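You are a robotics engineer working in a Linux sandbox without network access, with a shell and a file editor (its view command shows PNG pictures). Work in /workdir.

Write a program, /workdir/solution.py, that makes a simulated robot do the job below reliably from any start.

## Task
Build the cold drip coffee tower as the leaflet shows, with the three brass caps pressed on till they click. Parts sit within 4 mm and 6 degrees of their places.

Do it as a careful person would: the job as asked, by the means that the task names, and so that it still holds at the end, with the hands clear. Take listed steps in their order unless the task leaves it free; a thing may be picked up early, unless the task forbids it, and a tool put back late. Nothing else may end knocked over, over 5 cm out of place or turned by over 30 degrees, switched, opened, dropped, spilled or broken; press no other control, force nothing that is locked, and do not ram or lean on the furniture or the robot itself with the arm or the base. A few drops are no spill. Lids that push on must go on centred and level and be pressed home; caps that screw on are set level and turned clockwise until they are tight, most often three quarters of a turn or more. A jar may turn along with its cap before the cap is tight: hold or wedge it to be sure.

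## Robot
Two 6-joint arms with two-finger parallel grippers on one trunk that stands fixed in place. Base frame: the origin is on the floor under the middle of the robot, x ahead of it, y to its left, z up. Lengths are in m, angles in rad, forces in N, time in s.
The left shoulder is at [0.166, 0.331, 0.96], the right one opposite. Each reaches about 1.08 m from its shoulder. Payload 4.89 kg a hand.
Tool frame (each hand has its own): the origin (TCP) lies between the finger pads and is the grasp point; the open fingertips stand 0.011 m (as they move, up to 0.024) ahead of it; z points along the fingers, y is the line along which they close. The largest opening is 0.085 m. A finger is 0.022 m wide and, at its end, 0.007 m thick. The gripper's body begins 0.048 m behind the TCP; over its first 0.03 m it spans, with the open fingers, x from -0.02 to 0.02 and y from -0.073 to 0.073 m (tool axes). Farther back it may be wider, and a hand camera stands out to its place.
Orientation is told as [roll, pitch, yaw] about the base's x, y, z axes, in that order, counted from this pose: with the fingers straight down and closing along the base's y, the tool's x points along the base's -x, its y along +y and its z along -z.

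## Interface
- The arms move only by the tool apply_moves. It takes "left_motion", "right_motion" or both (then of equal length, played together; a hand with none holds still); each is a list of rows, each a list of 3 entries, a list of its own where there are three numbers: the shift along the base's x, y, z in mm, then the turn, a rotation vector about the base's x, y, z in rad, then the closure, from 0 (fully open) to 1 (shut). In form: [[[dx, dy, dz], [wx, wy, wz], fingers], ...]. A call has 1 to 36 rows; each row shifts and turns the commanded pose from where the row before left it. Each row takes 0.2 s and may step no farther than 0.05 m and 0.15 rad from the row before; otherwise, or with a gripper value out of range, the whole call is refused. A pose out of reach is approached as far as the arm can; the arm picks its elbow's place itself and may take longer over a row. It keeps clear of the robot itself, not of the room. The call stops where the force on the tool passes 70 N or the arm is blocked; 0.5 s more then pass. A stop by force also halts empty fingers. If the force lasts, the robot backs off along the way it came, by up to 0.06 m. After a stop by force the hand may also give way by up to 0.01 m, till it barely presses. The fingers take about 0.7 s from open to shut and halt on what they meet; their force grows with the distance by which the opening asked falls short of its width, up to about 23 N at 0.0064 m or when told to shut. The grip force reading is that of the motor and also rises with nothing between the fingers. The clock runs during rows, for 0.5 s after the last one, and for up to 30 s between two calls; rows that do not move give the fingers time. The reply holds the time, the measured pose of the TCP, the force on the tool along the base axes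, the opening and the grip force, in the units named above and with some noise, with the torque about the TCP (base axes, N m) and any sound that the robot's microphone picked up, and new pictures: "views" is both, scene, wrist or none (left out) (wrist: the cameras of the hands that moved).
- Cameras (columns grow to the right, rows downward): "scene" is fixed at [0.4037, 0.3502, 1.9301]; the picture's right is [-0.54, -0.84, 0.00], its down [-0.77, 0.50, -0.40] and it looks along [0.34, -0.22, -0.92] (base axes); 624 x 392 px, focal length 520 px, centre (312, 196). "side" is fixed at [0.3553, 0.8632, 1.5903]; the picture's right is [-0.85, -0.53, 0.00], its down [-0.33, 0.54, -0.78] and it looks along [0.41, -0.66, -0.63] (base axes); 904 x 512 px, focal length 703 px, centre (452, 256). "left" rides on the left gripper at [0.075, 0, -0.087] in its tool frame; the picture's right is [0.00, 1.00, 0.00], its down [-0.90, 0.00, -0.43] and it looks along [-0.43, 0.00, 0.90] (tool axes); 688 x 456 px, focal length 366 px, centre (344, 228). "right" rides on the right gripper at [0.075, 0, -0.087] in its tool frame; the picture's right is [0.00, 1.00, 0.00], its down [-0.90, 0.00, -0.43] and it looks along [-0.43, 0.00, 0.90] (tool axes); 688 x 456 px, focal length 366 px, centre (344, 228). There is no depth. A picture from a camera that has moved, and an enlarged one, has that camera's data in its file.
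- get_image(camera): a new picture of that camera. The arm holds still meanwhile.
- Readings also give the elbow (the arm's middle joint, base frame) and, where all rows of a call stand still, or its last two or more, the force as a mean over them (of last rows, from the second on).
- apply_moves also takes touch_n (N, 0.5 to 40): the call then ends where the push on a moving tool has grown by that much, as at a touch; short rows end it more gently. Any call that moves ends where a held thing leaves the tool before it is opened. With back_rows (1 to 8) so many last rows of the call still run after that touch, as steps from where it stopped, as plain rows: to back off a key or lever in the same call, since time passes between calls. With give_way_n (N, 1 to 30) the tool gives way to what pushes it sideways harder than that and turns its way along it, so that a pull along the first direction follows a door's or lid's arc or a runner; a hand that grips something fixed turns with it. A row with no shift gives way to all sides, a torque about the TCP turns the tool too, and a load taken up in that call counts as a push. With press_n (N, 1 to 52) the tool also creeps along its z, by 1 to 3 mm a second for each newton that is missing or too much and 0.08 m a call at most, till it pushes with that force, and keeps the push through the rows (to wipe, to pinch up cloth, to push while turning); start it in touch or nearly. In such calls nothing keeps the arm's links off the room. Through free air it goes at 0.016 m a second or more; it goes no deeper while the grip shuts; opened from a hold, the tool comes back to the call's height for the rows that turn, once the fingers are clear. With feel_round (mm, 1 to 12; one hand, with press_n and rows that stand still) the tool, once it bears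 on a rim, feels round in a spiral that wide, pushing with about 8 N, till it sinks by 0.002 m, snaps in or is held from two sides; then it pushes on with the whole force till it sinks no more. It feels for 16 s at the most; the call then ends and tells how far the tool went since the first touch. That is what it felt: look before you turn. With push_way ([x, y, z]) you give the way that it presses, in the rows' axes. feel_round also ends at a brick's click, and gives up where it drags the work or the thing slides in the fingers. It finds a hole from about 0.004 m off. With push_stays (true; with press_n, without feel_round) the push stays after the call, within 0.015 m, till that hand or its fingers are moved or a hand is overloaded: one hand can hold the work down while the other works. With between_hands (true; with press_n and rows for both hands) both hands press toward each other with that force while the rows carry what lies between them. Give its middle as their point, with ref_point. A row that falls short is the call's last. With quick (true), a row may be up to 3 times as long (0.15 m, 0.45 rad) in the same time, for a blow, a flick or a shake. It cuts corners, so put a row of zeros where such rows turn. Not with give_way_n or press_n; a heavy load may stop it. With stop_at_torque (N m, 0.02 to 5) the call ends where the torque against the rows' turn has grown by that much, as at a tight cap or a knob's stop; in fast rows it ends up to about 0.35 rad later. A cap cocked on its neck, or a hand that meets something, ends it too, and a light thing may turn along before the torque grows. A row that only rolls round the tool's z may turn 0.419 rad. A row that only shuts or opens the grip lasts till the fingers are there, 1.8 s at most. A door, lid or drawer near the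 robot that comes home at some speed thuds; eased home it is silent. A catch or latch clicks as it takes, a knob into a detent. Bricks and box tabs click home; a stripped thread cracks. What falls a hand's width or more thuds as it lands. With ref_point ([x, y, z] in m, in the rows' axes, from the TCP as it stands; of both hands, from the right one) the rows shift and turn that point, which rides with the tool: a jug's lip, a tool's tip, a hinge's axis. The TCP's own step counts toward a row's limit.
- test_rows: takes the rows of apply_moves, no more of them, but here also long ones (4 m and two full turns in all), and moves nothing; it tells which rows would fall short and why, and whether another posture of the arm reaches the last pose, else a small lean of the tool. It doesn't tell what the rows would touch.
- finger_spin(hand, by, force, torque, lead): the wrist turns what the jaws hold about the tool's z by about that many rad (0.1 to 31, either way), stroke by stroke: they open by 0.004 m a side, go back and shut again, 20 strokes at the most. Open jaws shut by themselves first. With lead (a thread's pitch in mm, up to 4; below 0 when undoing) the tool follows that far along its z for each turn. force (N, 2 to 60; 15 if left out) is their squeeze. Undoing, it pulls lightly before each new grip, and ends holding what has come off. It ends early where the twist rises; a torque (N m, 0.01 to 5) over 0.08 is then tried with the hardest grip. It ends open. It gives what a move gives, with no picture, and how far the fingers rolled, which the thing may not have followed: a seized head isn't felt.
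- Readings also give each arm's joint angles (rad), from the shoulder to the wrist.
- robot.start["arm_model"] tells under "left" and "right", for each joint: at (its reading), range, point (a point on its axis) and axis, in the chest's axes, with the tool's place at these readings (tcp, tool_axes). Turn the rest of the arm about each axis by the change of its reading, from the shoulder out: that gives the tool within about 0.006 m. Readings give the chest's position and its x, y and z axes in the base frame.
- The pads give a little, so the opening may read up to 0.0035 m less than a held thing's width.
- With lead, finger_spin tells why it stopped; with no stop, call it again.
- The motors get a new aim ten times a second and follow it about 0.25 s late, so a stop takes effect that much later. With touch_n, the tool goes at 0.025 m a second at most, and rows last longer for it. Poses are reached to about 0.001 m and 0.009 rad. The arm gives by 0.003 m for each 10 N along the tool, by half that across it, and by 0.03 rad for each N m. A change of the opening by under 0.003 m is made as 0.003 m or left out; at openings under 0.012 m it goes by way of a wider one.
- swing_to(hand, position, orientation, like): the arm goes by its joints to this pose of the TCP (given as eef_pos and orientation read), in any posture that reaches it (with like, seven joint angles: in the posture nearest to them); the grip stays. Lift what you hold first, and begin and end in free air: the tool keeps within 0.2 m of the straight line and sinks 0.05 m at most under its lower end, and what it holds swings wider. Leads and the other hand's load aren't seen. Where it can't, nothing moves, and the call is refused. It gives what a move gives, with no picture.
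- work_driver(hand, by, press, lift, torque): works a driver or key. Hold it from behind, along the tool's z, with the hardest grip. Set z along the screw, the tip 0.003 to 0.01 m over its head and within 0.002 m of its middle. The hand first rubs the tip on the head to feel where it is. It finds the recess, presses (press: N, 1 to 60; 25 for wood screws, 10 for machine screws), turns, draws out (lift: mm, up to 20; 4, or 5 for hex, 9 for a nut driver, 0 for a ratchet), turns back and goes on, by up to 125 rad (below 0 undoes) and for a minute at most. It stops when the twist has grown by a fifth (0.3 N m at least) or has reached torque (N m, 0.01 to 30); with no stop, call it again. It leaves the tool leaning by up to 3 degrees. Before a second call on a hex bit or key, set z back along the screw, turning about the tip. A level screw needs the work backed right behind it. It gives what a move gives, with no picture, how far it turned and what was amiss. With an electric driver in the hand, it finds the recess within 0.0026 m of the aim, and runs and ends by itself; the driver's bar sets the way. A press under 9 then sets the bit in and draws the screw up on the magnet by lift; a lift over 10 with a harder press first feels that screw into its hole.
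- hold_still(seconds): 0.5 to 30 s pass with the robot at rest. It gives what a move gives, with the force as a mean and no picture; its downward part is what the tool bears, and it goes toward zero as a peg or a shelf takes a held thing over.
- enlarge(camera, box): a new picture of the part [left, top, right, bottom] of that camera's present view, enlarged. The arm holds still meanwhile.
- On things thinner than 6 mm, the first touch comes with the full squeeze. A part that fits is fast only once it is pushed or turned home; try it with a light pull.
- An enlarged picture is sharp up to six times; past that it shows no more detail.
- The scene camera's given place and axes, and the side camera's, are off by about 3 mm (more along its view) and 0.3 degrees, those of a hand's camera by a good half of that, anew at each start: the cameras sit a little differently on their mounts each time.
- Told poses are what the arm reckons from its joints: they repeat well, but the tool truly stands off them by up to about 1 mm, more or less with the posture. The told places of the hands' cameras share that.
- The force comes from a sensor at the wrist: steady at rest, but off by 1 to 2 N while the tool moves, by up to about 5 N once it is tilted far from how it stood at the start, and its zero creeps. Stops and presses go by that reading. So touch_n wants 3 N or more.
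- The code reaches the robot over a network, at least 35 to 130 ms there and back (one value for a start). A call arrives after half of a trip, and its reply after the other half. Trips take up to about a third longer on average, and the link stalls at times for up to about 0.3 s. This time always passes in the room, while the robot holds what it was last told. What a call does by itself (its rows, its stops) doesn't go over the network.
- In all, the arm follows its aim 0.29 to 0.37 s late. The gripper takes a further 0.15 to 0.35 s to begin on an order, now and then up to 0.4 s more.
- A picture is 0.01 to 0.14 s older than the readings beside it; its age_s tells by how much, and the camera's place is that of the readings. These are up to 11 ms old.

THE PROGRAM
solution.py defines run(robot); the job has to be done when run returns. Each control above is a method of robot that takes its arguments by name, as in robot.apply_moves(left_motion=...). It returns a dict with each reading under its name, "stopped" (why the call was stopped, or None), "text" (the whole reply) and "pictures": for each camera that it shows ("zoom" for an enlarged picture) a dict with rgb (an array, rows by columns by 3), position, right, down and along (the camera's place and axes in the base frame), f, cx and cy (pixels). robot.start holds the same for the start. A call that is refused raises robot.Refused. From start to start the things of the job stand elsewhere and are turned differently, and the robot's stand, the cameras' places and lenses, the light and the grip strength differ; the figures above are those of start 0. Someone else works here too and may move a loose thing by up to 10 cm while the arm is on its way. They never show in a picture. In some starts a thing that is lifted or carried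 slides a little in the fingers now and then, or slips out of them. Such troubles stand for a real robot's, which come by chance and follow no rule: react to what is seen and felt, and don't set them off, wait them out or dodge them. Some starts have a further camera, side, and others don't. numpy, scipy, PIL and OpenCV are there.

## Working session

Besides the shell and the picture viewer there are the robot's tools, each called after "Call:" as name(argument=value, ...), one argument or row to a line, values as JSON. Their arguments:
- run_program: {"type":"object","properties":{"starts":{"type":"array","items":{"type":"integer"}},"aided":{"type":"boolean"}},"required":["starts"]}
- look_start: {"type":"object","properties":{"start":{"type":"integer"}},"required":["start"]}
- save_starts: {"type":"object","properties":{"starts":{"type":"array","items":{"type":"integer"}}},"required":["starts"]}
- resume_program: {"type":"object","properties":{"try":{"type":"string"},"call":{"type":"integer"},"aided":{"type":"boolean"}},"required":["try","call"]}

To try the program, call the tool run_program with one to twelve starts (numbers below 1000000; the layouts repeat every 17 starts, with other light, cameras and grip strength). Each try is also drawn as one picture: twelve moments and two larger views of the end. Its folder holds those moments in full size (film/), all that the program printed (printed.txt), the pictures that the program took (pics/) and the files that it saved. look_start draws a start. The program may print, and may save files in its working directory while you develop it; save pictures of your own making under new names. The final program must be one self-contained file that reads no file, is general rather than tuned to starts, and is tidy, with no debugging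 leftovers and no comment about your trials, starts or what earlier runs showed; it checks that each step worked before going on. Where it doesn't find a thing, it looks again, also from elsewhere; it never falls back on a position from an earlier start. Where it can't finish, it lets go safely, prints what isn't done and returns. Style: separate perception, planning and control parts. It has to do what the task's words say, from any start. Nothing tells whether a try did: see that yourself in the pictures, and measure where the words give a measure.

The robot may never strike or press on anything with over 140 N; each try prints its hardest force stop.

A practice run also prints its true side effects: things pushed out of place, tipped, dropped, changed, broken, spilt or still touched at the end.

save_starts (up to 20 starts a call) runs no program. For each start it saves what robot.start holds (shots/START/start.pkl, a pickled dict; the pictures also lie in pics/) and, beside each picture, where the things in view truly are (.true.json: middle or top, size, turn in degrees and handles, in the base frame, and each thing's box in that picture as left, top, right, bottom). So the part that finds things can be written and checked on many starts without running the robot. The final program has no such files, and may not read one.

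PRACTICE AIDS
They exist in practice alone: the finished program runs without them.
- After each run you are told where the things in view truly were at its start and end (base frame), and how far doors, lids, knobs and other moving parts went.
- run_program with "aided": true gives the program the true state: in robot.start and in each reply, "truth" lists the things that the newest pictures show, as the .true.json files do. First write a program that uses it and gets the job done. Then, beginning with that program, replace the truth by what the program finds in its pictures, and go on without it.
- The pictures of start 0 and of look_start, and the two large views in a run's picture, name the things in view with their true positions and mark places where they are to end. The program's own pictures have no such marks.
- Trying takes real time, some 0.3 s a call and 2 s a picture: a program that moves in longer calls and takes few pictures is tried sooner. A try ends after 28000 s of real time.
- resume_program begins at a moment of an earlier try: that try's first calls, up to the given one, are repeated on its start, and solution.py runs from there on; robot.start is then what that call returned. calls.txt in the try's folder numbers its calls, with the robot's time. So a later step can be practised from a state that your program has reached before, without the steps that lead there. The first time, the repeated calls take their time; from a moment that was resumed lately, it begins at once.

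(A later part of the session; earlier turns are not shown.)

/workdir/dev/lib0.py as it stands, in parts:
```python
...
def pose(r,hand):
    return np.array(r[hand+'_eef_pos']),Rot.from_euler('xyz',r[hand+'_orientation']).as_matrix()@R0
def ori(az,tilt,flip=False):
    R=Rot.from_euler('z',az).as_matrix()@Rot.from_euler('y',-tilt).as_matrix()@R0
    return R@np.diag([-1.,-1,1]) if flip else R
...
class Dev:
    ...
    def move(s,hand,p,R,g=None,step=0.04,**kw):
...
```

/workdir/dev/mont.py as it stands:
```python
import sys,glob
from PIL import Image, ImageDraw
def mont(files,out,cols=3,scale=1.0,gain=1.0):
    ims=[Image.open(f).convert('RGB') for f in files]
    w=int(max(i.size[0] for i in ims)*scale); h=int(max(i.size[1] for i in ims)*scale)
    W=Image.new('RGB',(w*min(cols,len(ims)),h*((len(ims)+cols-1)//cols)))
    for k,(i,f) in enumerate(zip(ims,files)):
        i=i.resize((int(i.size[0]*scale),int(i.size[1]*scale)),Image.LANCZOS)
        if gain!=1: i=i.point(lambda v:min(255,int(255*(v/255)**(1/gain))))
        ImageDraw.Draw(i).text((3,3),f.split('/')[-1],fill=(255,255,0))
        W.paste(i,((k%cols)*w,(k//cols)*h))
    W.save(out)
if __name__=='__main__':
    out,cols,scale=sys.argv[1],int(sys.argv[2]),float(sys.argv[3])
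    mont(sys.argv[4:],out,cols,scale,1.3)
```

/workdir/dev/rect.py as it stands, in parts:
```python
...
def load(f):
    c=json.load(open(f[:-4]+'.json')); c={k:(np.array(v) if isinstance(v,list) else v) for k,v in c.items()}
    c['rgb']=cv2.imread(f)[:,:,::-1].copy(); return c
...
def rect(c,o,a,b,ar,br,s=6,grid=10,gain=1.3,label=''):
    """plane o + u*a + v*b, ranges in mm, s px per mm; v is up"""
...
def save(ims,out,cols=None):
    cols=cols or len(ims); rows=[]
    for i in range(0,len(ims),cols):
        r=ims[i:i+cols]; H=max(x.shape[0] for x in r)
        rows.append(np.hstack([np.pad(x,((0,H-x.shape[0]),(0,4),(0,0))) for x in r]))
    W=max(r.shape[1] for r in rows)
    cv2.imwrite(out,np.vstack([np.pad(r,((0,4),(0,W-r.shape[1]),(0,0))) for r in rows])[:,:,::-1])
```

View /tmp/m1.png

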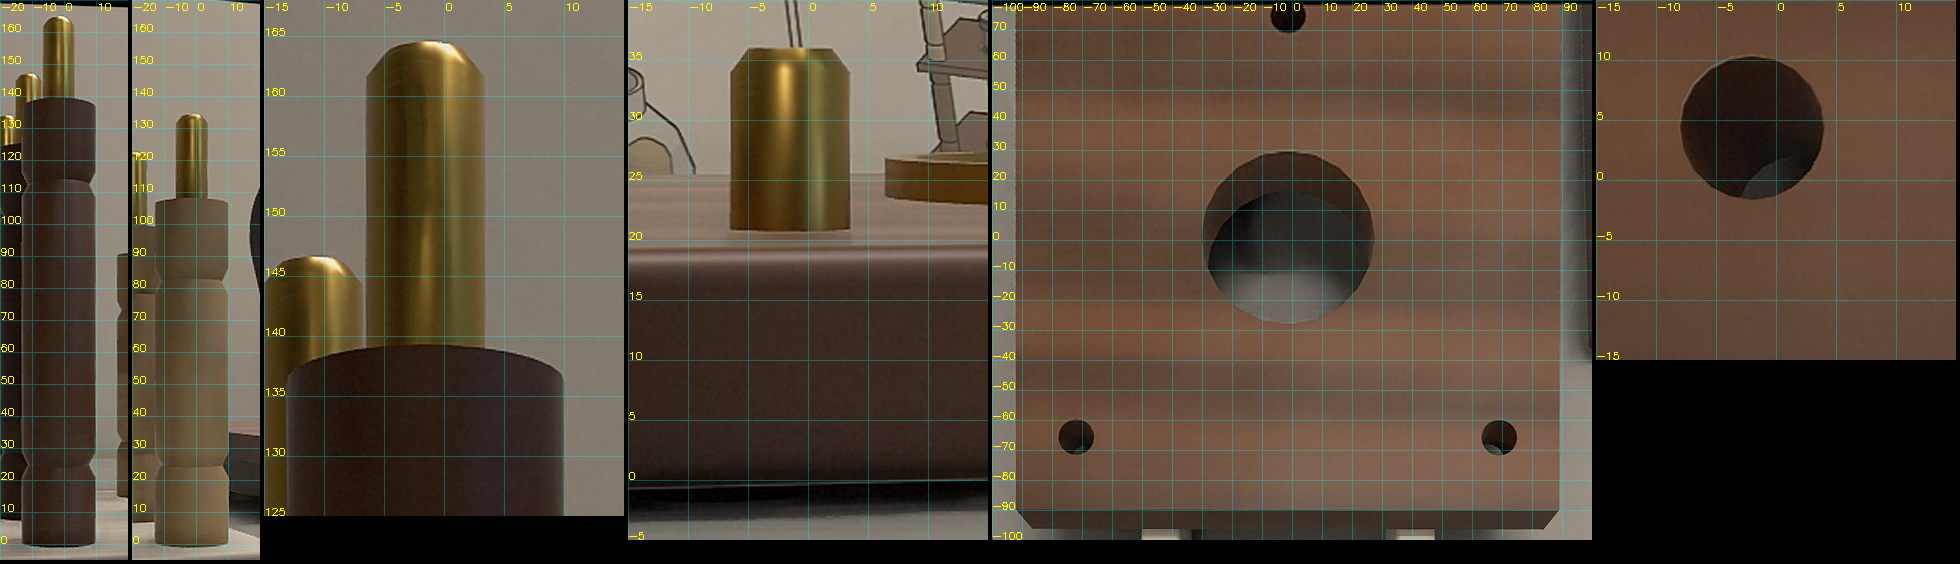

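View /tmp/m2.png

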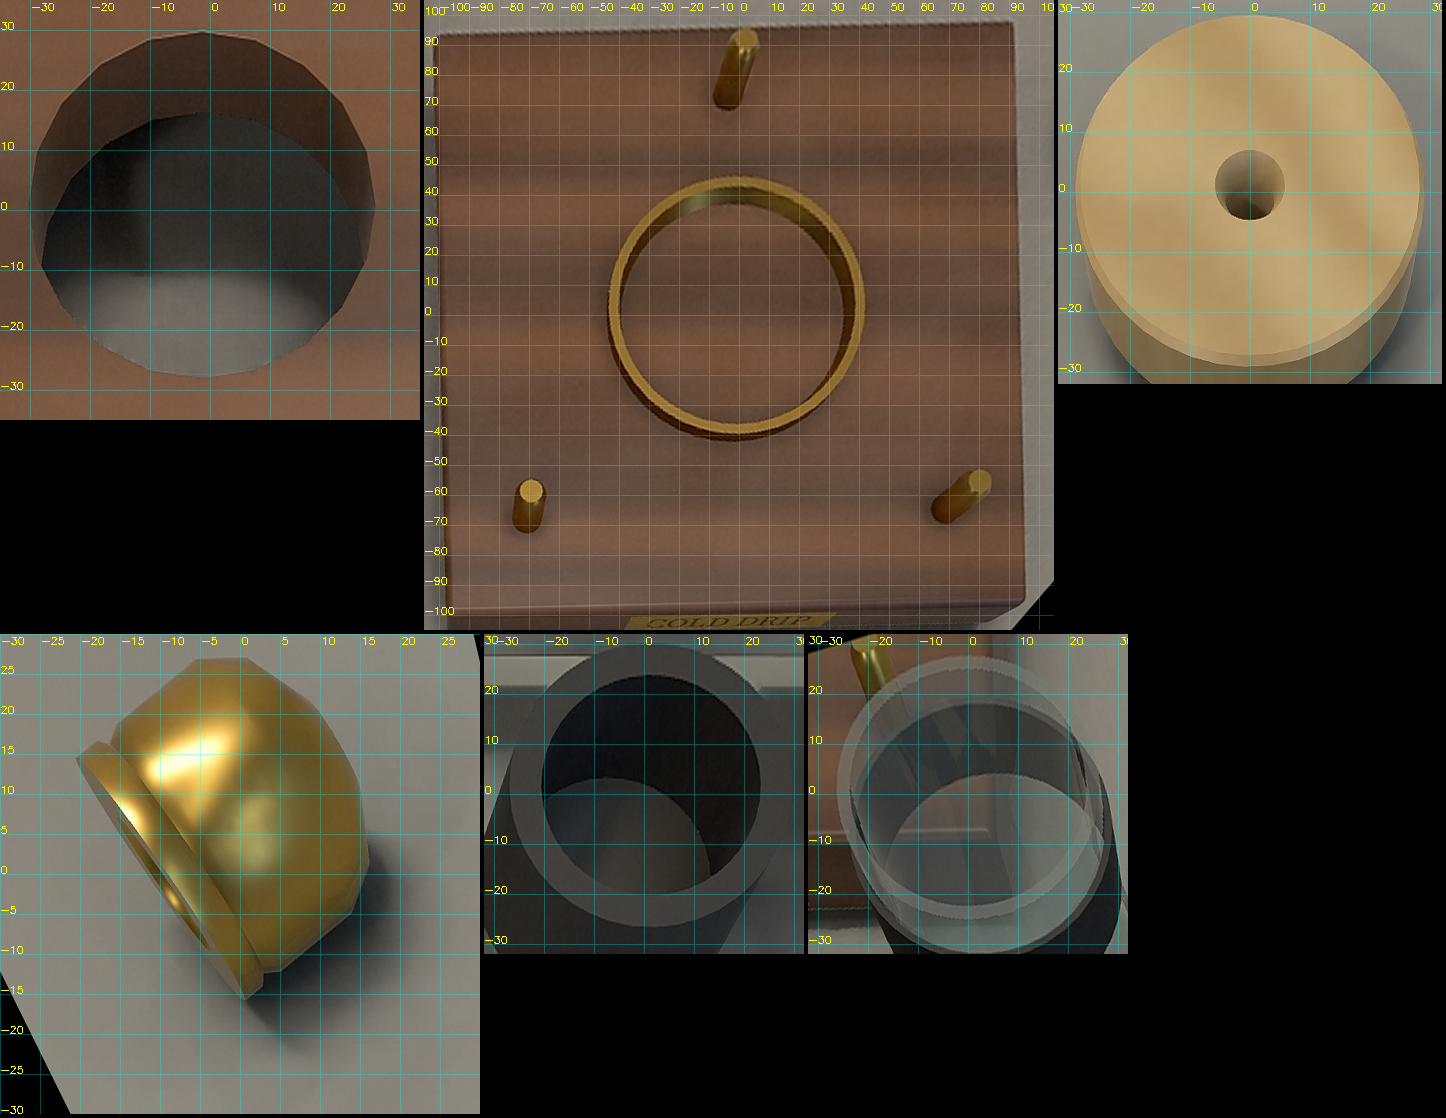

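View /tmp/m3.png

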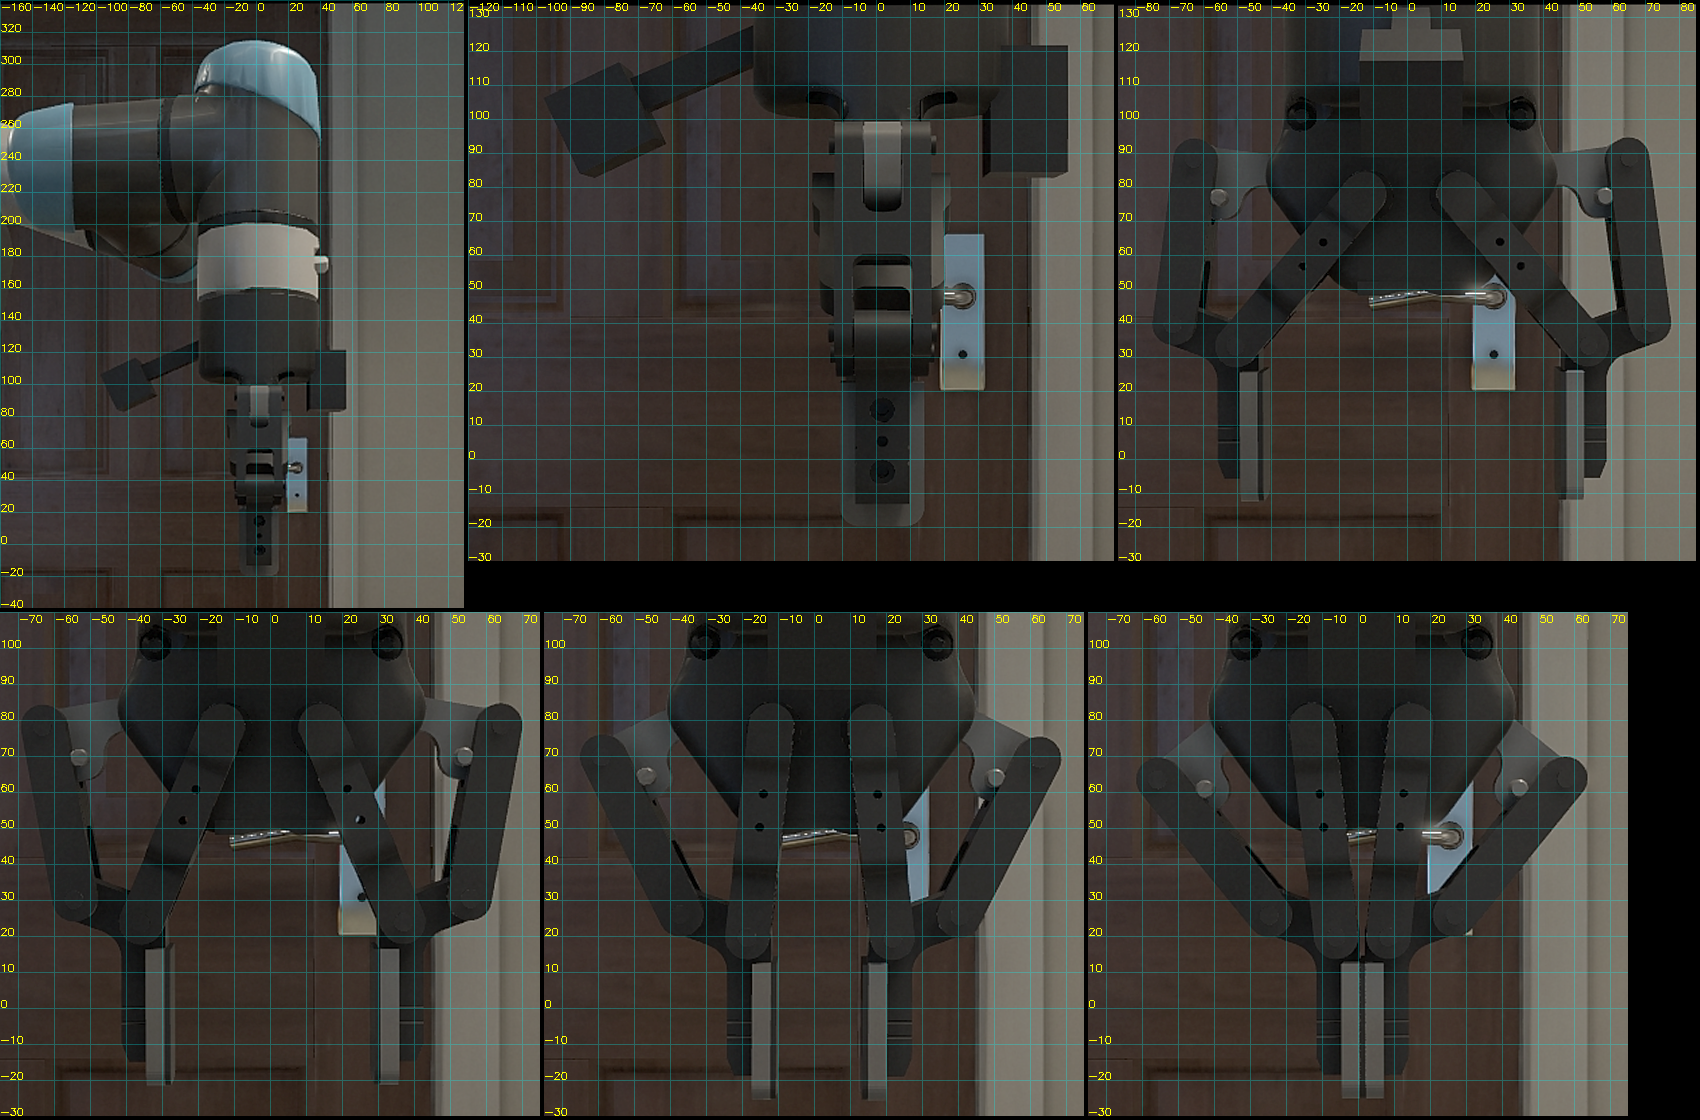

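```bash
cd /workdir
cat > /tmp/a.py <<'EOF'
import sys; sys.path.insert(0,'/workdir/dev')
from rect import *
ims=[]
for s in range(17):
    c=load(f'shots/{s}/pics/000_scene.png')
    ims.append(rect(c,[0,0,0.753],[0,-1,0],[1,0,0],(-200,620),(580,1180),s=0.55,grid=100,label=str(s)))
save(ims,'/tmp/m1.png',4)
EOF
python3 /tmp/a.py
```

```text
(no output)
```

View /tmp/m1.png

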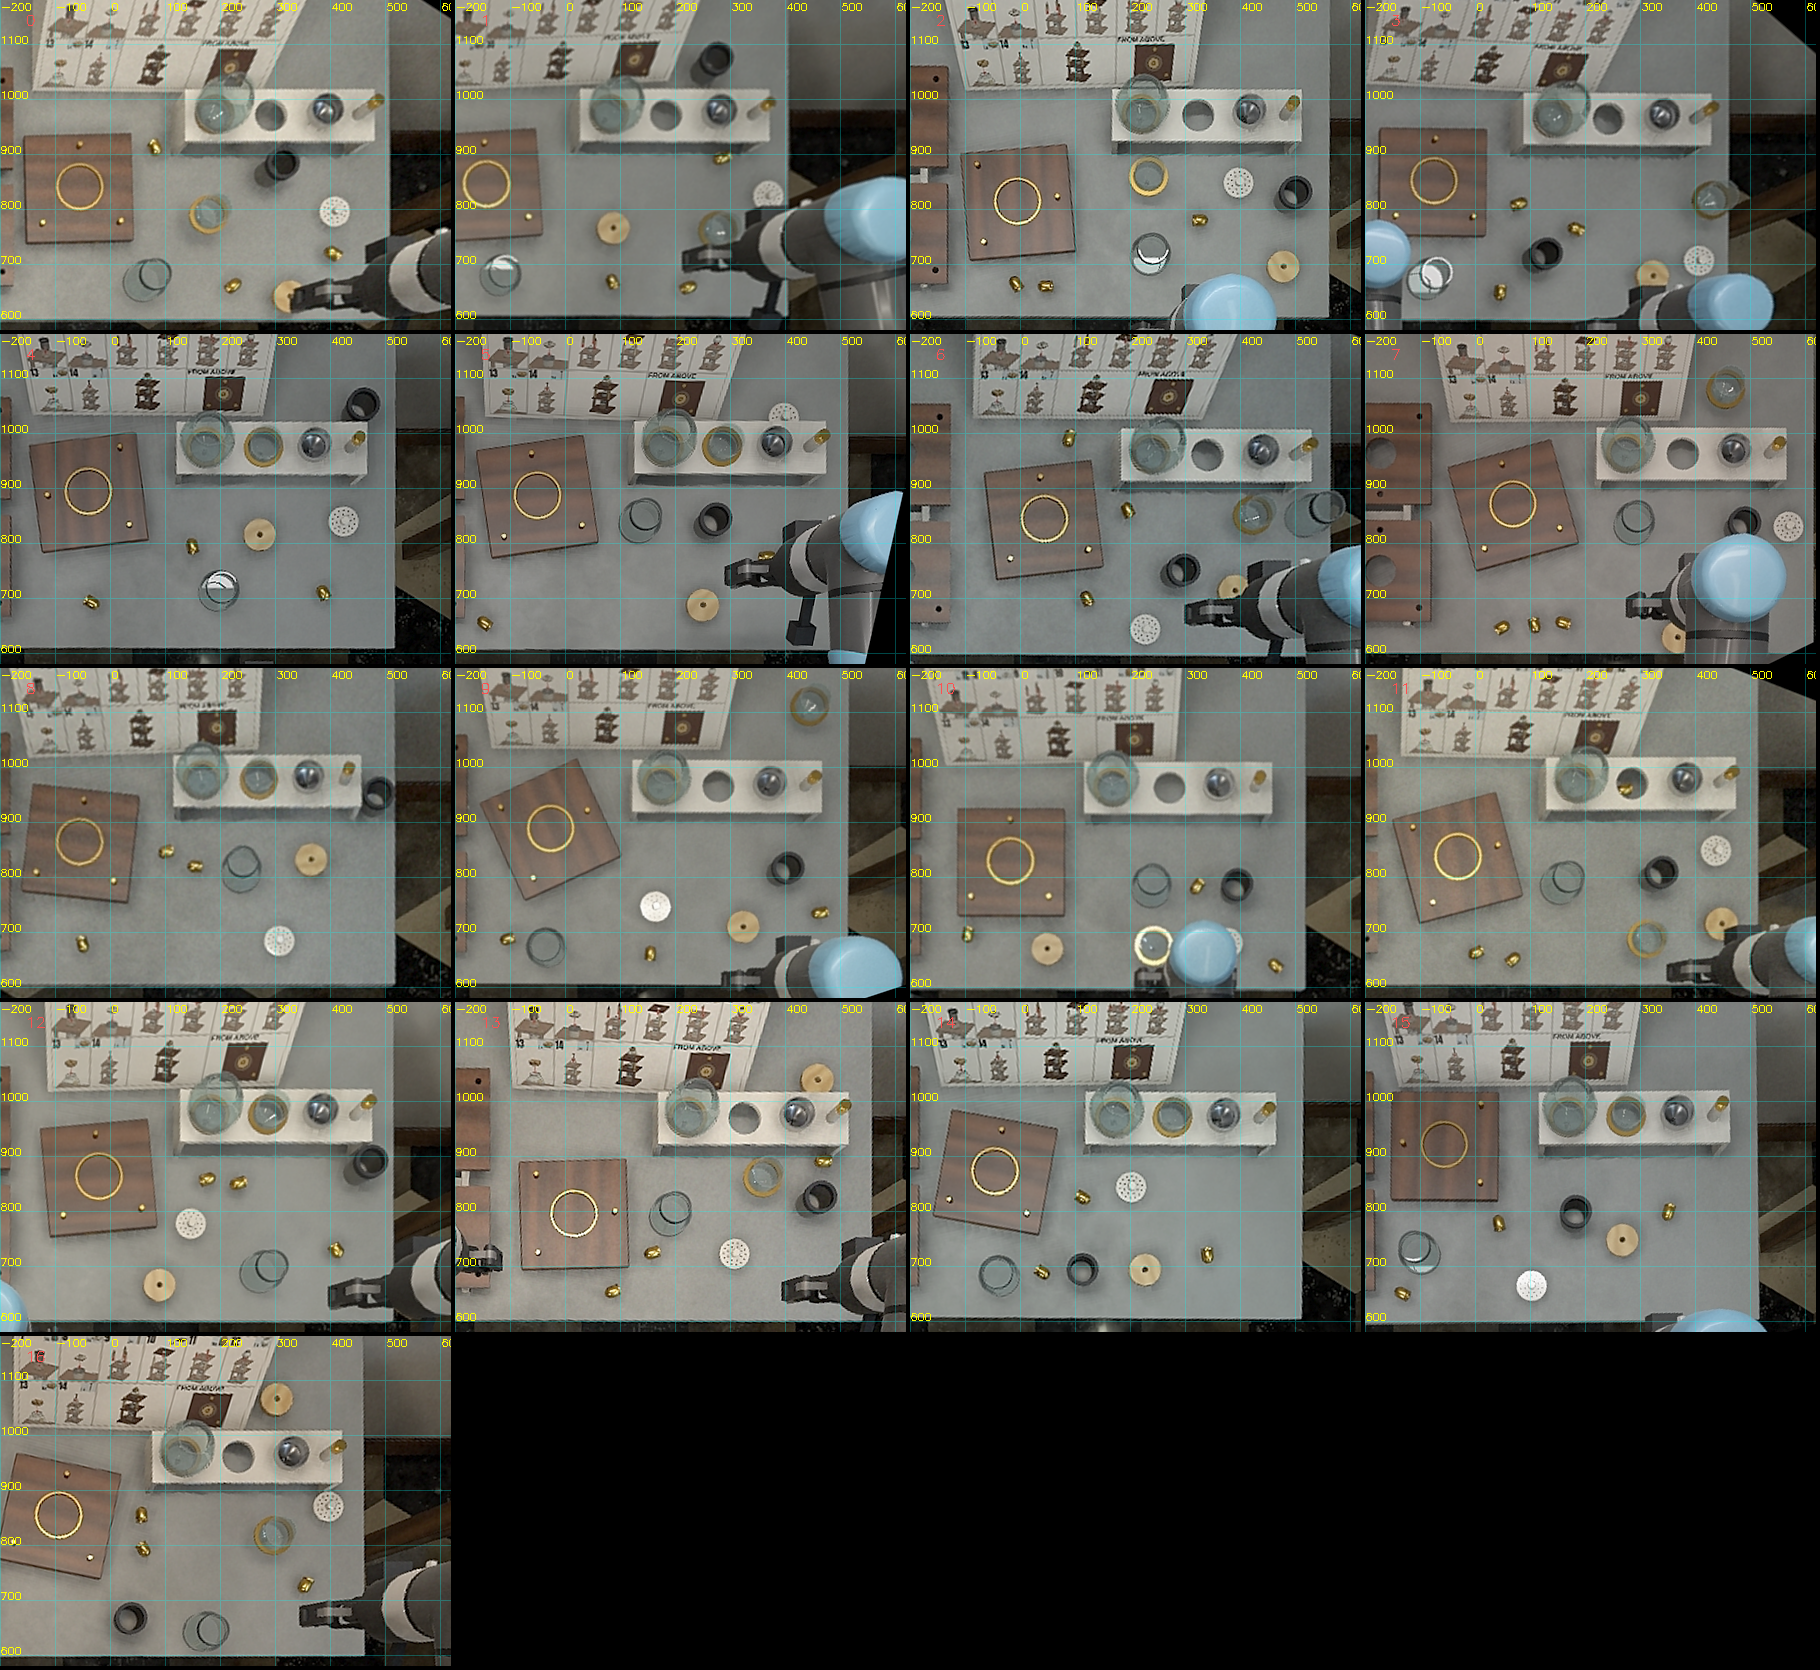

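```bash
cd /workdir; python3 - <<'EOF'
import sys; sys.path.insert(0,'dev')
from lib0 import *
import pickle
np.set_printoptions(suppress=True,linewidth=200)
for s in range(0,17,2):
    d=pickle.load(open(f'shots/{s}/start.pkl','rb'))
    for h in('left','right'):
        p,R=pose(d,h); c=d['pictures'][h]
        print(s,h,(R.T@(c['position']-p)*1000).round(1),(R.T@c['along']).round(4),(R.T@c['right']).round(4),c['f'],c['rgb'].shape, d[h+'_grip_width'])
EOF
cat > dev/e3.py <<'EOF'
import time
def run(robot):
    D=Dev(robot)
    t0=time.time()
    def show(tag,h='left'):
        r=D.r; print(tag,round(time.time()-t0,1),r['t'],r[h+'_eef_pos'],r[h+'_orientation'],r[h+'_force'],r[h+'_grip_width'],r[h+'_grasp_force'],r['stopped'])
    def rows(rr,h='left',**k):
        D.r=robot.apply_moves(**{h+'_motion':rr},**k)
    Z=[0,0,0]
    show('start')
    rows([[[45,-20,0],Z,0]]*4); show('fast 180,-80')
    rows([[Z,Z,0]]); show('zero row')
    rows([[Z,Z,0]]); show('zero row')
    rows([[[-45,20,0],Z,0]]*4); show('fast back')
    rows([[[45,-20,0],Z,0]]*4); show('fast 180,-80')
    D.r=robot.hold_still(seconds=1); show('hold')
    for k in range(5):
        rows([[[0.3,0,0],Z,0]]); show('0.3mm')
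    for k in range(3):
        rows([[Z,[0.003,0,0],0]]); show('0.003rad')
    D.move('left',[0.70,0.49,0.95],ori(0,0.8),g=0.45); show('over')
    D.move('left',[0.775,0.49,0.93],ori(0,0.8)); show('over')
    D.move('left',[0.775,0.49,0.872],ori(0,0.8),step=0.015); show('at')
    D.r=robot.hold_still(seconds=0.5); show('hold')
    rows([[Z,Z,1]]); show('grip'); print(D.r['text'])
    rows([[[0,0,8],Z,1]]*5,views='wrist'); show('lift')
    D.r=robot.hold_still(seconds=0.5); show('hold')
    rows([[[3,0,0],Z,1]]); show('aside 3')
    rows([[[0,0,-2],Z,1]]*25,touch_n=4); show('down'); print(D.r['text'])
    D.r=robot.hold_still(seconds=0.5); show('hold')
    rows([[[0,0,6],Z,1]]*4); show('up')
    rows([[[3,0,0],Z,1]]); show('aside 3')
    rows([[[0,0,-1],Z,1]]*30,touch_n=4); show('down')
    D.r=robot.hold_still(seconds=0.5); show('hold')
    rows([[Z,Z,1]]*3,press_n=8,push_way=[0,0,-1],feel_round=7); show('feel'); print(D.r['text'][-700:])
    rows([[Z,Z,0.45]],views='wrist'); show('open')
    robot.get_image(camera='scene'); show('pic')
    robot.enlarge(camera='left',box=[200,100,400,232]); show('pic')
EOF
cat dev/lib0.py dev/e3.py > solution.py
```

```text
0 left [ 75.    0.3 -86.6] [-0.4314 -0.0004  0.9022] [-0.0002  1.      0.0005] 365.5 (456, 688, 3) 0.0852
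0 right [ 75.4   0.5 -87.6] [-0.431  -0.0011  0.9023] [-0.0013  1.      0.0005] 365.5 (456, 688, 3) 0.0852
2 left [ 74.5  -0.3 -86.6] [-0.4306 -0.0012  0.9025] [-0.0001  1.      0.0012] 365.5 (456, 688, 3) 0.0852
2 right [ 74.2   0.4 -87.5] [-0.4301 -0.0021  0.9028] [-0.0003  1.      0.0021] 365.5 (456, 688, 3) 0.0852
4 left [ 75.    0.5 -86.4] [-0.4298  0.0003  0.9029] [ 0.      1.     -0.0003] 365.5 (456, 688, 3) 0.0853
4 right [ 75.9   0.8 -87.4] [-0.4303 -0.0012  0.9027] [-0.0006  1.      0.0011] 365.5 (456, 688, 3) 0.0853
6 left [ 74.7   0.5 -86.5] [-0.4293  0.001   0.9032] [ 0.0008  1.     -0.0007] 365.5 (456, 688, 3) 0.0851
6 right [ 75.3   0.7 -87.4] [-0.429   0.0004  0.9033] [ 0.0004  1.     -0.0003] 365.5 (456, 688, 3) 0.0851
8 left [ 74.8  -0.3 -86.7] [-0.4315 -0.0005  0.9022] [-0.0001  1.      0.0006] 365.5 (456, 688, 3) 0.0852
8 right [ 74.2  -0.3 -87.8] [-0.4308 -0.0011  0.9024] [-0.0004  1.      0.001 ] 365.5 (456, 688, 3) 0.0852
10 left [ 75.4  -0.3 -86.4] [-0.4312  0.0013  0.9023] [ 0.0011  1.     -0.0009] 365.5 (456, 688, 3) 0.0852
10 right [ 74.8  -1.  -87.4] [-0.4315  0.0012  0.9022] [-0.0005  1.     -0.0016] 365.5 (456, 688, 3) 0.0852
12 left [ 74.9  -0.5 -86.2] [-0.4314 -0.0005  0.9022] [-0.0016  1.     -0.0003] 365.5 (456, 688, 3) 0.0852
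12 right [ 74.   -0.1 -87.6] [-0.4308 -0.0013  0.9025] [-0.0011  1.      0.0008] 365.5 (456, 688, 3) 0.0852
14 left [ 75.   -0.6 -86.5] [-0.4286  0.0004  0.9036] [0.002  1.     0.0005] 365.5 (456, 688, 3) 0.0851
14 right [ 74.6  -0.2 -87.5] [-0.4291 -0.      0.9033] [0.     1.     0.0001] 365.5 (456, 688, 3) 0.0851
16 left [ 75.3   0.5 -86.4] [-0.4308 -0.0004  0.9024] [0.0006 1.     0.0007] 365.5 (456, 688, 3) 0.0851
16 right [ 76.1   0.  -87.1] [-0.4304  0.0003  0.9026] [0.0015 1.     0.0005] 365.5 (456, 688, 3) 0.0851
```

Call:
run_program(
  starts=[0],
)

```text
start 0: the program ran to its end; ended at 47 s after 32 calls; force stops 0; side effects: none; picture: runs/006_start0/film.png
truly, at the start (base frame, m): tower base middle [0.841, 0.058, 0.757], turned -89.0 degrees; long post middle [0.775, 0.49, 0.831], turned -90.0 degrees; short post middle [0.775, 0.43, 0.816], turned -90.0 degrees; long post middle [0.835, 0.49, 0.831], turned -90.0 degrees; short post middle [0.835, 0.43, 0.816], turned -90.0 degrees; long post middle [0.895, 0.49, 0.831], turned -90.0 degrees; short post middle [0.895, 0.43, 0.816], turned -90.0 degrees; tower plate middle [0.75, 0.27, 0.771], turned -90.0 degrees; tower plate middle [0.96, 0.27, 0.771], turned 90.0 degrees; carafe middle [0.671, -0.061, 0.781], turned 166.0 degrees; drip funnel middle [0.95, -0.35, 0.808], turned -90.0 degrees; coffee chamber middle [0.783, -0.164, 0.78], turned -28.0 degrees; filter sieve middle [0.869, -0.29, 0.771], turned -26.0 degrees; drip spreader middle [0.8, -0.412, 0.752], turned 67.0 degrees; water globe middle [0.95, -0.165, 0.833], turned -90.0 degrees; globe stopper middle [0.643, -0.325, 0.749], turned -101.0 degrees
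truly, at the end (base frame, m): tower base middle [0.841, 0.058, 0.757], turned -89.0 degrees; long post middle [0.774, 0.489, 0.831], turned -90.0 degrees; short post middle [0.775, 0.43, 0.816], turned -90.0 degrees; long post middle [0.835, 0.49, 0.831], turned -90.0 degrees; short post middle [0.835, 0.43, 0.816], turned -90.0 degrees; long post middle [0.895, 0.49, 0.831], turned -90.0 degrees; short post middle [0.895, 0.43, 0.816], turned -90.0 degrees; tower plate middle [0.75, 0.27, 0.771], turned -90.0 degrees; tower plate middle [0.96, 0.27, 0.771], turned 90.0 degrees; carafe middle [0.671, -0.061, 0.781], turned 166.0 degrees; drip funnel middle [0.95, -0.35, 0.808], turned -90.0 degrees; coffee chamber middle [0.783, -0.164, 0.78], turned -28.0 degrees; filter sieve middle [0.869, -0.29, 0.771], turned -26.0 degrees; drip spreader middle [0.8, -0.412, 0.752], turned 67.0 degrees; water globe middle [0.95, -0.165, 0.833], turned -90.0 degrees; globe stopper middle [0.643, -0.325, 0.749], turned -101.0 degrees
[0.2959, 0.5062, 1.303]
right_eef_pos: [0.5648, -0.1893, 1.0909]
right_orientation: [0.0, 0.0, 0.0]
right_force: [0.0, 0.1, -0.2]
right_torque: [-0.03, 0.0, 0.01]
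right_grip_width: 0.0852
right_grasp_force: 0.1
right_joint angles: [0.185, 0.117, 0.0, 1.58, 1.696, 1.571, 0.185]
right_elbow: [0.1069, -0.4039, 1.3823]
left joints allow a turn about the tool's z of: [2.793, -3.316]
chest position: [0.0001, -0.0, 0.9601]
chest axes: [[1.0, 0.0, 0.0], [0.0, 1.0, 0.0], [0.0, 0.0, 1.0]]
stopped in row 22 (left hand): the force on the tool changed by as much as was asked; the commanded pose now lies on the row's line, as far along as the tool got
hold 45.3 33.6 [0.7778, 0.49, 0.8728] [-0.005, -0.803, 0.002] [-0.2, -2.1, 1.0] 0.0228 23.0 None
up 47.4 35.0 [0.7776, 0.49, 0.897] [-0.003, -0.803, 0.002] [-0.4, -1.8, -0.3] 0.0228 23.2 None
aside 3 48.5 35.9 [0.7814, 0.49, 0.8971] [-0.003, -0.803, 0.0] [-0.2, -2.6, -0.3] 0.0228 22.6 None
down 54.2 39.6 [0.781, 0.4904, 0.8842] [-0.003, -0.803, 0.002] [-0.1, -2.1, 1.1] 0.0228 22.8 stopped in row 16 (left hand): the force on the tool changed by as much as was asked; the commanded pose now lies on the row's line, as far along as the tool got
hold 56.3 40.6 [0.781, 0.4904, 0.8842] [-0.003, -0.803, 0.0] [-0.2, -2.2, 0.9] 0.0228 22.9 None
feel 64.3 45.4 [0.7796, 0.4879, 0.8726] [0.014, -0.801, -0.014] [-0.6, -1.6, 1.3] 0.0228 23.1 stopped in row 3 (left hand): it sank and bears again, or is held from two sides; the commanded pose is now the measured one
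303]
right_eef_pos: [0.5648, -0.1893, 1.0909]
right_orientation: [0.0, 0.0, 0.0]
right_force: [0.0, 0.1, -0.1]
right_mean force: [-0.06, 0.17, -0.17]
right_torque: [-0.01, -0.02, 0.01]
right_grip_width: 0.0852
right_grasp_force: 0.0
right_joint angles: [0.185, 0.117, 0.0, 1.58, 1.696, 1.571, 0.185]
right_elbow: [0.1069, -0.4039, 1.3823]
left joints allow a turn about the tool's z of: [2.793, -3.316]
the left tool went since the first touch: [-0.0013, -0.0024, -0.0117]
chest position: [0.0001, -0.0, 0.9601]
chest axes: [[1.0, 0.0, 0.0], [0.0, 1.0, 0.0], [0.0, 0.0, 1.0]]
stopped in row 3 (left hand): it sank and bears again, or is held from two sides; the commanded pose is now the measured one
open 67.8 46.9 [0.7796, 0.4879, 0.8726] [0.014, -0.801, -0.014] [-0.3, -1.9, 0.8] 0.0473 0.1 None
pic 68.6 46.9 [0.7796, 0.4879, 0.8726] [0.014, -0.801, -0.014] [-0.3, -1.9, 0.8] 0.0473 0.1 None
pic 69.5 46.9 [0.7796, 0.4879, 0.8726] [0.014, -0.801, -0.014] [-0.3, -1.9, 0.8] 0.0473 0.1 None
```

```bash
cd /workdir; grep -vE "^(left|right)_|^chest|^t:" runs/006_start0/printed.txt | head -32 | cut -c1-170; F=($(ls runs/006_start0/pics/*left.png)); python3 dev/mont.py /tmp/m1.png 3 0.7 ${F[@]}
```

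```text
start 0.0 0.0 [0.403, 0.6198, 1.0572] [0.0, 0.0, -0.002] [0.0, 0.0, 0.0] 0.0852 0.1 None
fast 180,-80 1.8 1.5 [0.5828, 0.5391, 1.0573] [0.002, 0.004, -0.002] [-0.2, 0.5, 0.2] 0.0852 0.0 None
zero row 3.0 2.4 [0.5824, 0.5397, 1.057] [0.0, 0.0, -0.002] [0.1, 0.3, 0.0] 0.0852 0.0 None
zero row 4.3 3.2 [0.5824, 0.5397, 1.057] [0.0, 0.0, -0.002] [0.1, 0.3, 0.1] 0.0852 0.1 None
fast back 6.0 4.7 [0.4021, 0.6199, 1.0564] [-0.002, -0.005, -0.002] [-0.4, -0.2, 0.1] 0.0852 0.1 None
fast 180,-80 8.0 7.0 [0.5819, 0.5405, 1.0575] [0.0, -0.002, 0.0] [-0.1, 0.2, 0.2] 0.0852 0.0 None
hold 10.0 8.5 [0.5819, 0.5404, 1.0575] [0.0, 0.0, 0.0] [-0.1, 0.1, 0.4] 0.0852 0.0 None
0.3mm 11.8 10.2 [0.5828, 0.5397, 1.0576] [0.0, 0.0, -0.002] [-0.2, 0.1, 0.3] 0.0852 0.0 None
0.3mm 12.8 11.1 [0.5828, 0.5397, 1.0576] [0.0, 0.0, -0.002] [-0.2, 0.0, 0.3] 0.0852 0.0 None
0.3mm 13.7 11.9 [0.584, 0.5401, 1.0574] [0.0, 0.0, -0.002] [-0.1, -0.3, 0.2] 0.0852 0.0 None
0.3mm 14.5 12.8 [0.584, 0.5401, 1.0575] [0.0, 0.0, -0.002] [-0.4, -0.1, 0.0] 0.0852 0.0 None
0.3mm 16.1 13.7 [0.584, 0.5401, 1.0575] [0.0, 0.0, -0.002] [-0.1, -0.2, 0.1] 0.0852 0.1 None
0.003rad 17.1 14.5 [0.584, 0.5401, 1.0575] [0.0, 0.0, -0.002] [-0.1, -0.1, 0.2] 0.0852 0.1 None
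0.003rad 18.1 15.4 [0.584, 0.5401, 1.0575] [0.0, 0.0, -0.002] [-0.4, -0.1, 0.3] 0.0852 0.2 None
0.003rad 19.1 16.2 [0.5839, 0.54, 1.0577] [0.007, -0.005, -0.002] [-0.3, -0.2, 0.3] 0.0852 0.0 None
over 21.7 18.5 [0.7003, 0.4909, 0.9496] [0.002, -0.796, 0.006] [-0.1, -1.7, 0.9] 0.0473 0.0 None
over 23.7 19.8 [0.7749, 0.4891, 0.9297] [0.001, -0.794, -0.004] [-0.9, -2.0, 0.8] 0.0473 0.0 None
at 25.6 21.4 [0.7754, 0.4898, 0.8723] [-0.005, -0.803, 0.002] [-0.1, -1.7, 0.4] 0.0473 0.1 None
hold 26.8 22.5 [0.7753, 0.4898, 0.8724] [-0.005, -0.803, 0.002] [0.0, -1.7, 0.5] 0.0473 0.1 None
grip 28.8 23.9 [0.7753, 0.4899, 0.8725] [-0.003, -0.803, 0.002] [-0.1, -1.6, 0.6] 0.0228 22.4 None
left joints allow a turn about the tool's z of: [2.793, -3.316]
lift 32.9 25.6 [0.775, 0.4902, 0.9117] [-0.005, -0.803, 0.002] [0.0, -2.3, -0.3] 0.0228 22.6 None
hold 34.3 26.7 [0.775, 0.4901, 0.9116] [-0.005, -0.803, 0.002] [-0.2, -2.2, 0.0] 0.0228 22.4 None
aside 3 35.6 27.5 [0.7779, 0.4899, 0.912] [-0.005, -0.803, 0.002] [-0.1, -2.0, -0.3] 0.0228 22.7 None
down 43.1 32.5 [0.7778, 0.49, 0.8728] [-0.003, -0.803, 0.0] [-0.3, -2.2, 1.5] 0.0228 22.8 stopped in row 22 (left hand): the force on the tool changed by as much as was a
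left joints allow a turn about the tool's z of: [2.793, -3.316]
stopped in row 22 (left hand): the force on the tool changed by as much as was asked; the commanded pose now lies on the row's line, as far along as the tool got
hold 45.3 33.6 [0.7778, 0.49, 0.8728] [-0.005, -0.803, 0.002] [-0.2, -2.1, 1.0] 0.0228 23.0 None
up 47.4 35.0 [0.7776, 0.49, 0.897] [-0.003, -0.803, 0.002] [-0.4, -1.8, -0.3] 0.0228 23.2 None
aside 3 48.5 35.9 [0.7814, 0.49, 0.8971] [-0.003, -0.803, 0.0] [-0.2, -2.6, -0.3] 0.0228 22.6 None
down 54.2 39.6 [0.781, 0.4904, 0.8842] [-0.003, -0.803, 0.002] [-0.1, -2.1, 1.1] 0.0228 22.8 stopped in row 16 (left hand): the force on the tool changed by as much as wa
hold 56.3 40.6 [0.781, 0.4904, 0.8842] [-0.003, -0.803, 0.0] [-0.2, -2.2, 0.9] 0.0228 22.9 None
```

View /tmp/m1.png

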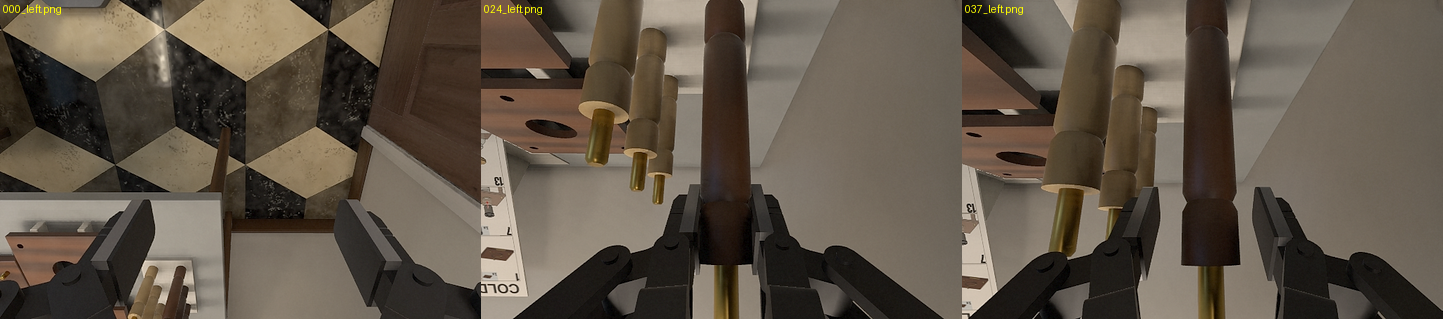

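```bash
cd /workdir
cat > dev/e4.py <<'EOF'
import time,pickle
def run(robot):
    D=Dev(robot); log=[]; t0=time.time()
    def keep(r):
        for k,p in r['pictures'].items():
            log.append(dict(cam=k,pic=p,read={a:b for a,b in r.items() if a not in('pictures','text','arm_model')}))
    def both(pl,Rl,pr,Rr,views='wrist'):
        plan={}
        for h,p,R in(('left',pl,Rl),('right',pr,Rr)):
            p0,Ra=pose(D.r,h); plan[h]=(np.array(p)-p0,Rot.from_matrix(R@Ra.T).as_rotvec())
        n=int(max(max(np.linalg.norm(d)/0.045,np.linalg.norm(w)/0.13) for d,w in plan.values()))+1
        D.r=robot.apply_moves(views=views,**{h+'_motion':[[list(d/n*1000),list(w/n),0]]*n+[[[0,0,0],[0,0,0],0]] for h,(d,w) in plan.items()})
        keep(D.r)
    keep(D.r)
    both([0.45,0.60,1.1],ori(0,0),[0.45,-0.60,1.1],ori(0,0),'both')
    for b in([0,0,344,216],[280,0,624,216],[0,176,344,392],[280,176,624,392]):
        keep(robot.enlarge(camera='scene',box=b))
    both([0.70,0.48,1.06],ori(0,0),[0.70,-0.42,1.06],ori(0,0))
    both([0.72,0.22,1.05],ori(0,0),[0.72,-0.18,1.05],ori(0,0))
    both([0.86,0.36,1.02],ori(0,0.05),[0.87,-0.40,1.02],ori(0,0.05))
    both([0.60,0.36,1.02],ori(0,0.5),[0.55,-0.30,0.92],ori(0,0.7))
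    pickle.dump(log,open('log.pkl','wb')); print('real',time.time()-t0, time.time())
EOF
cat dev/lib0.py dev/e4.py > solution.py
```

```text
(no output)
```

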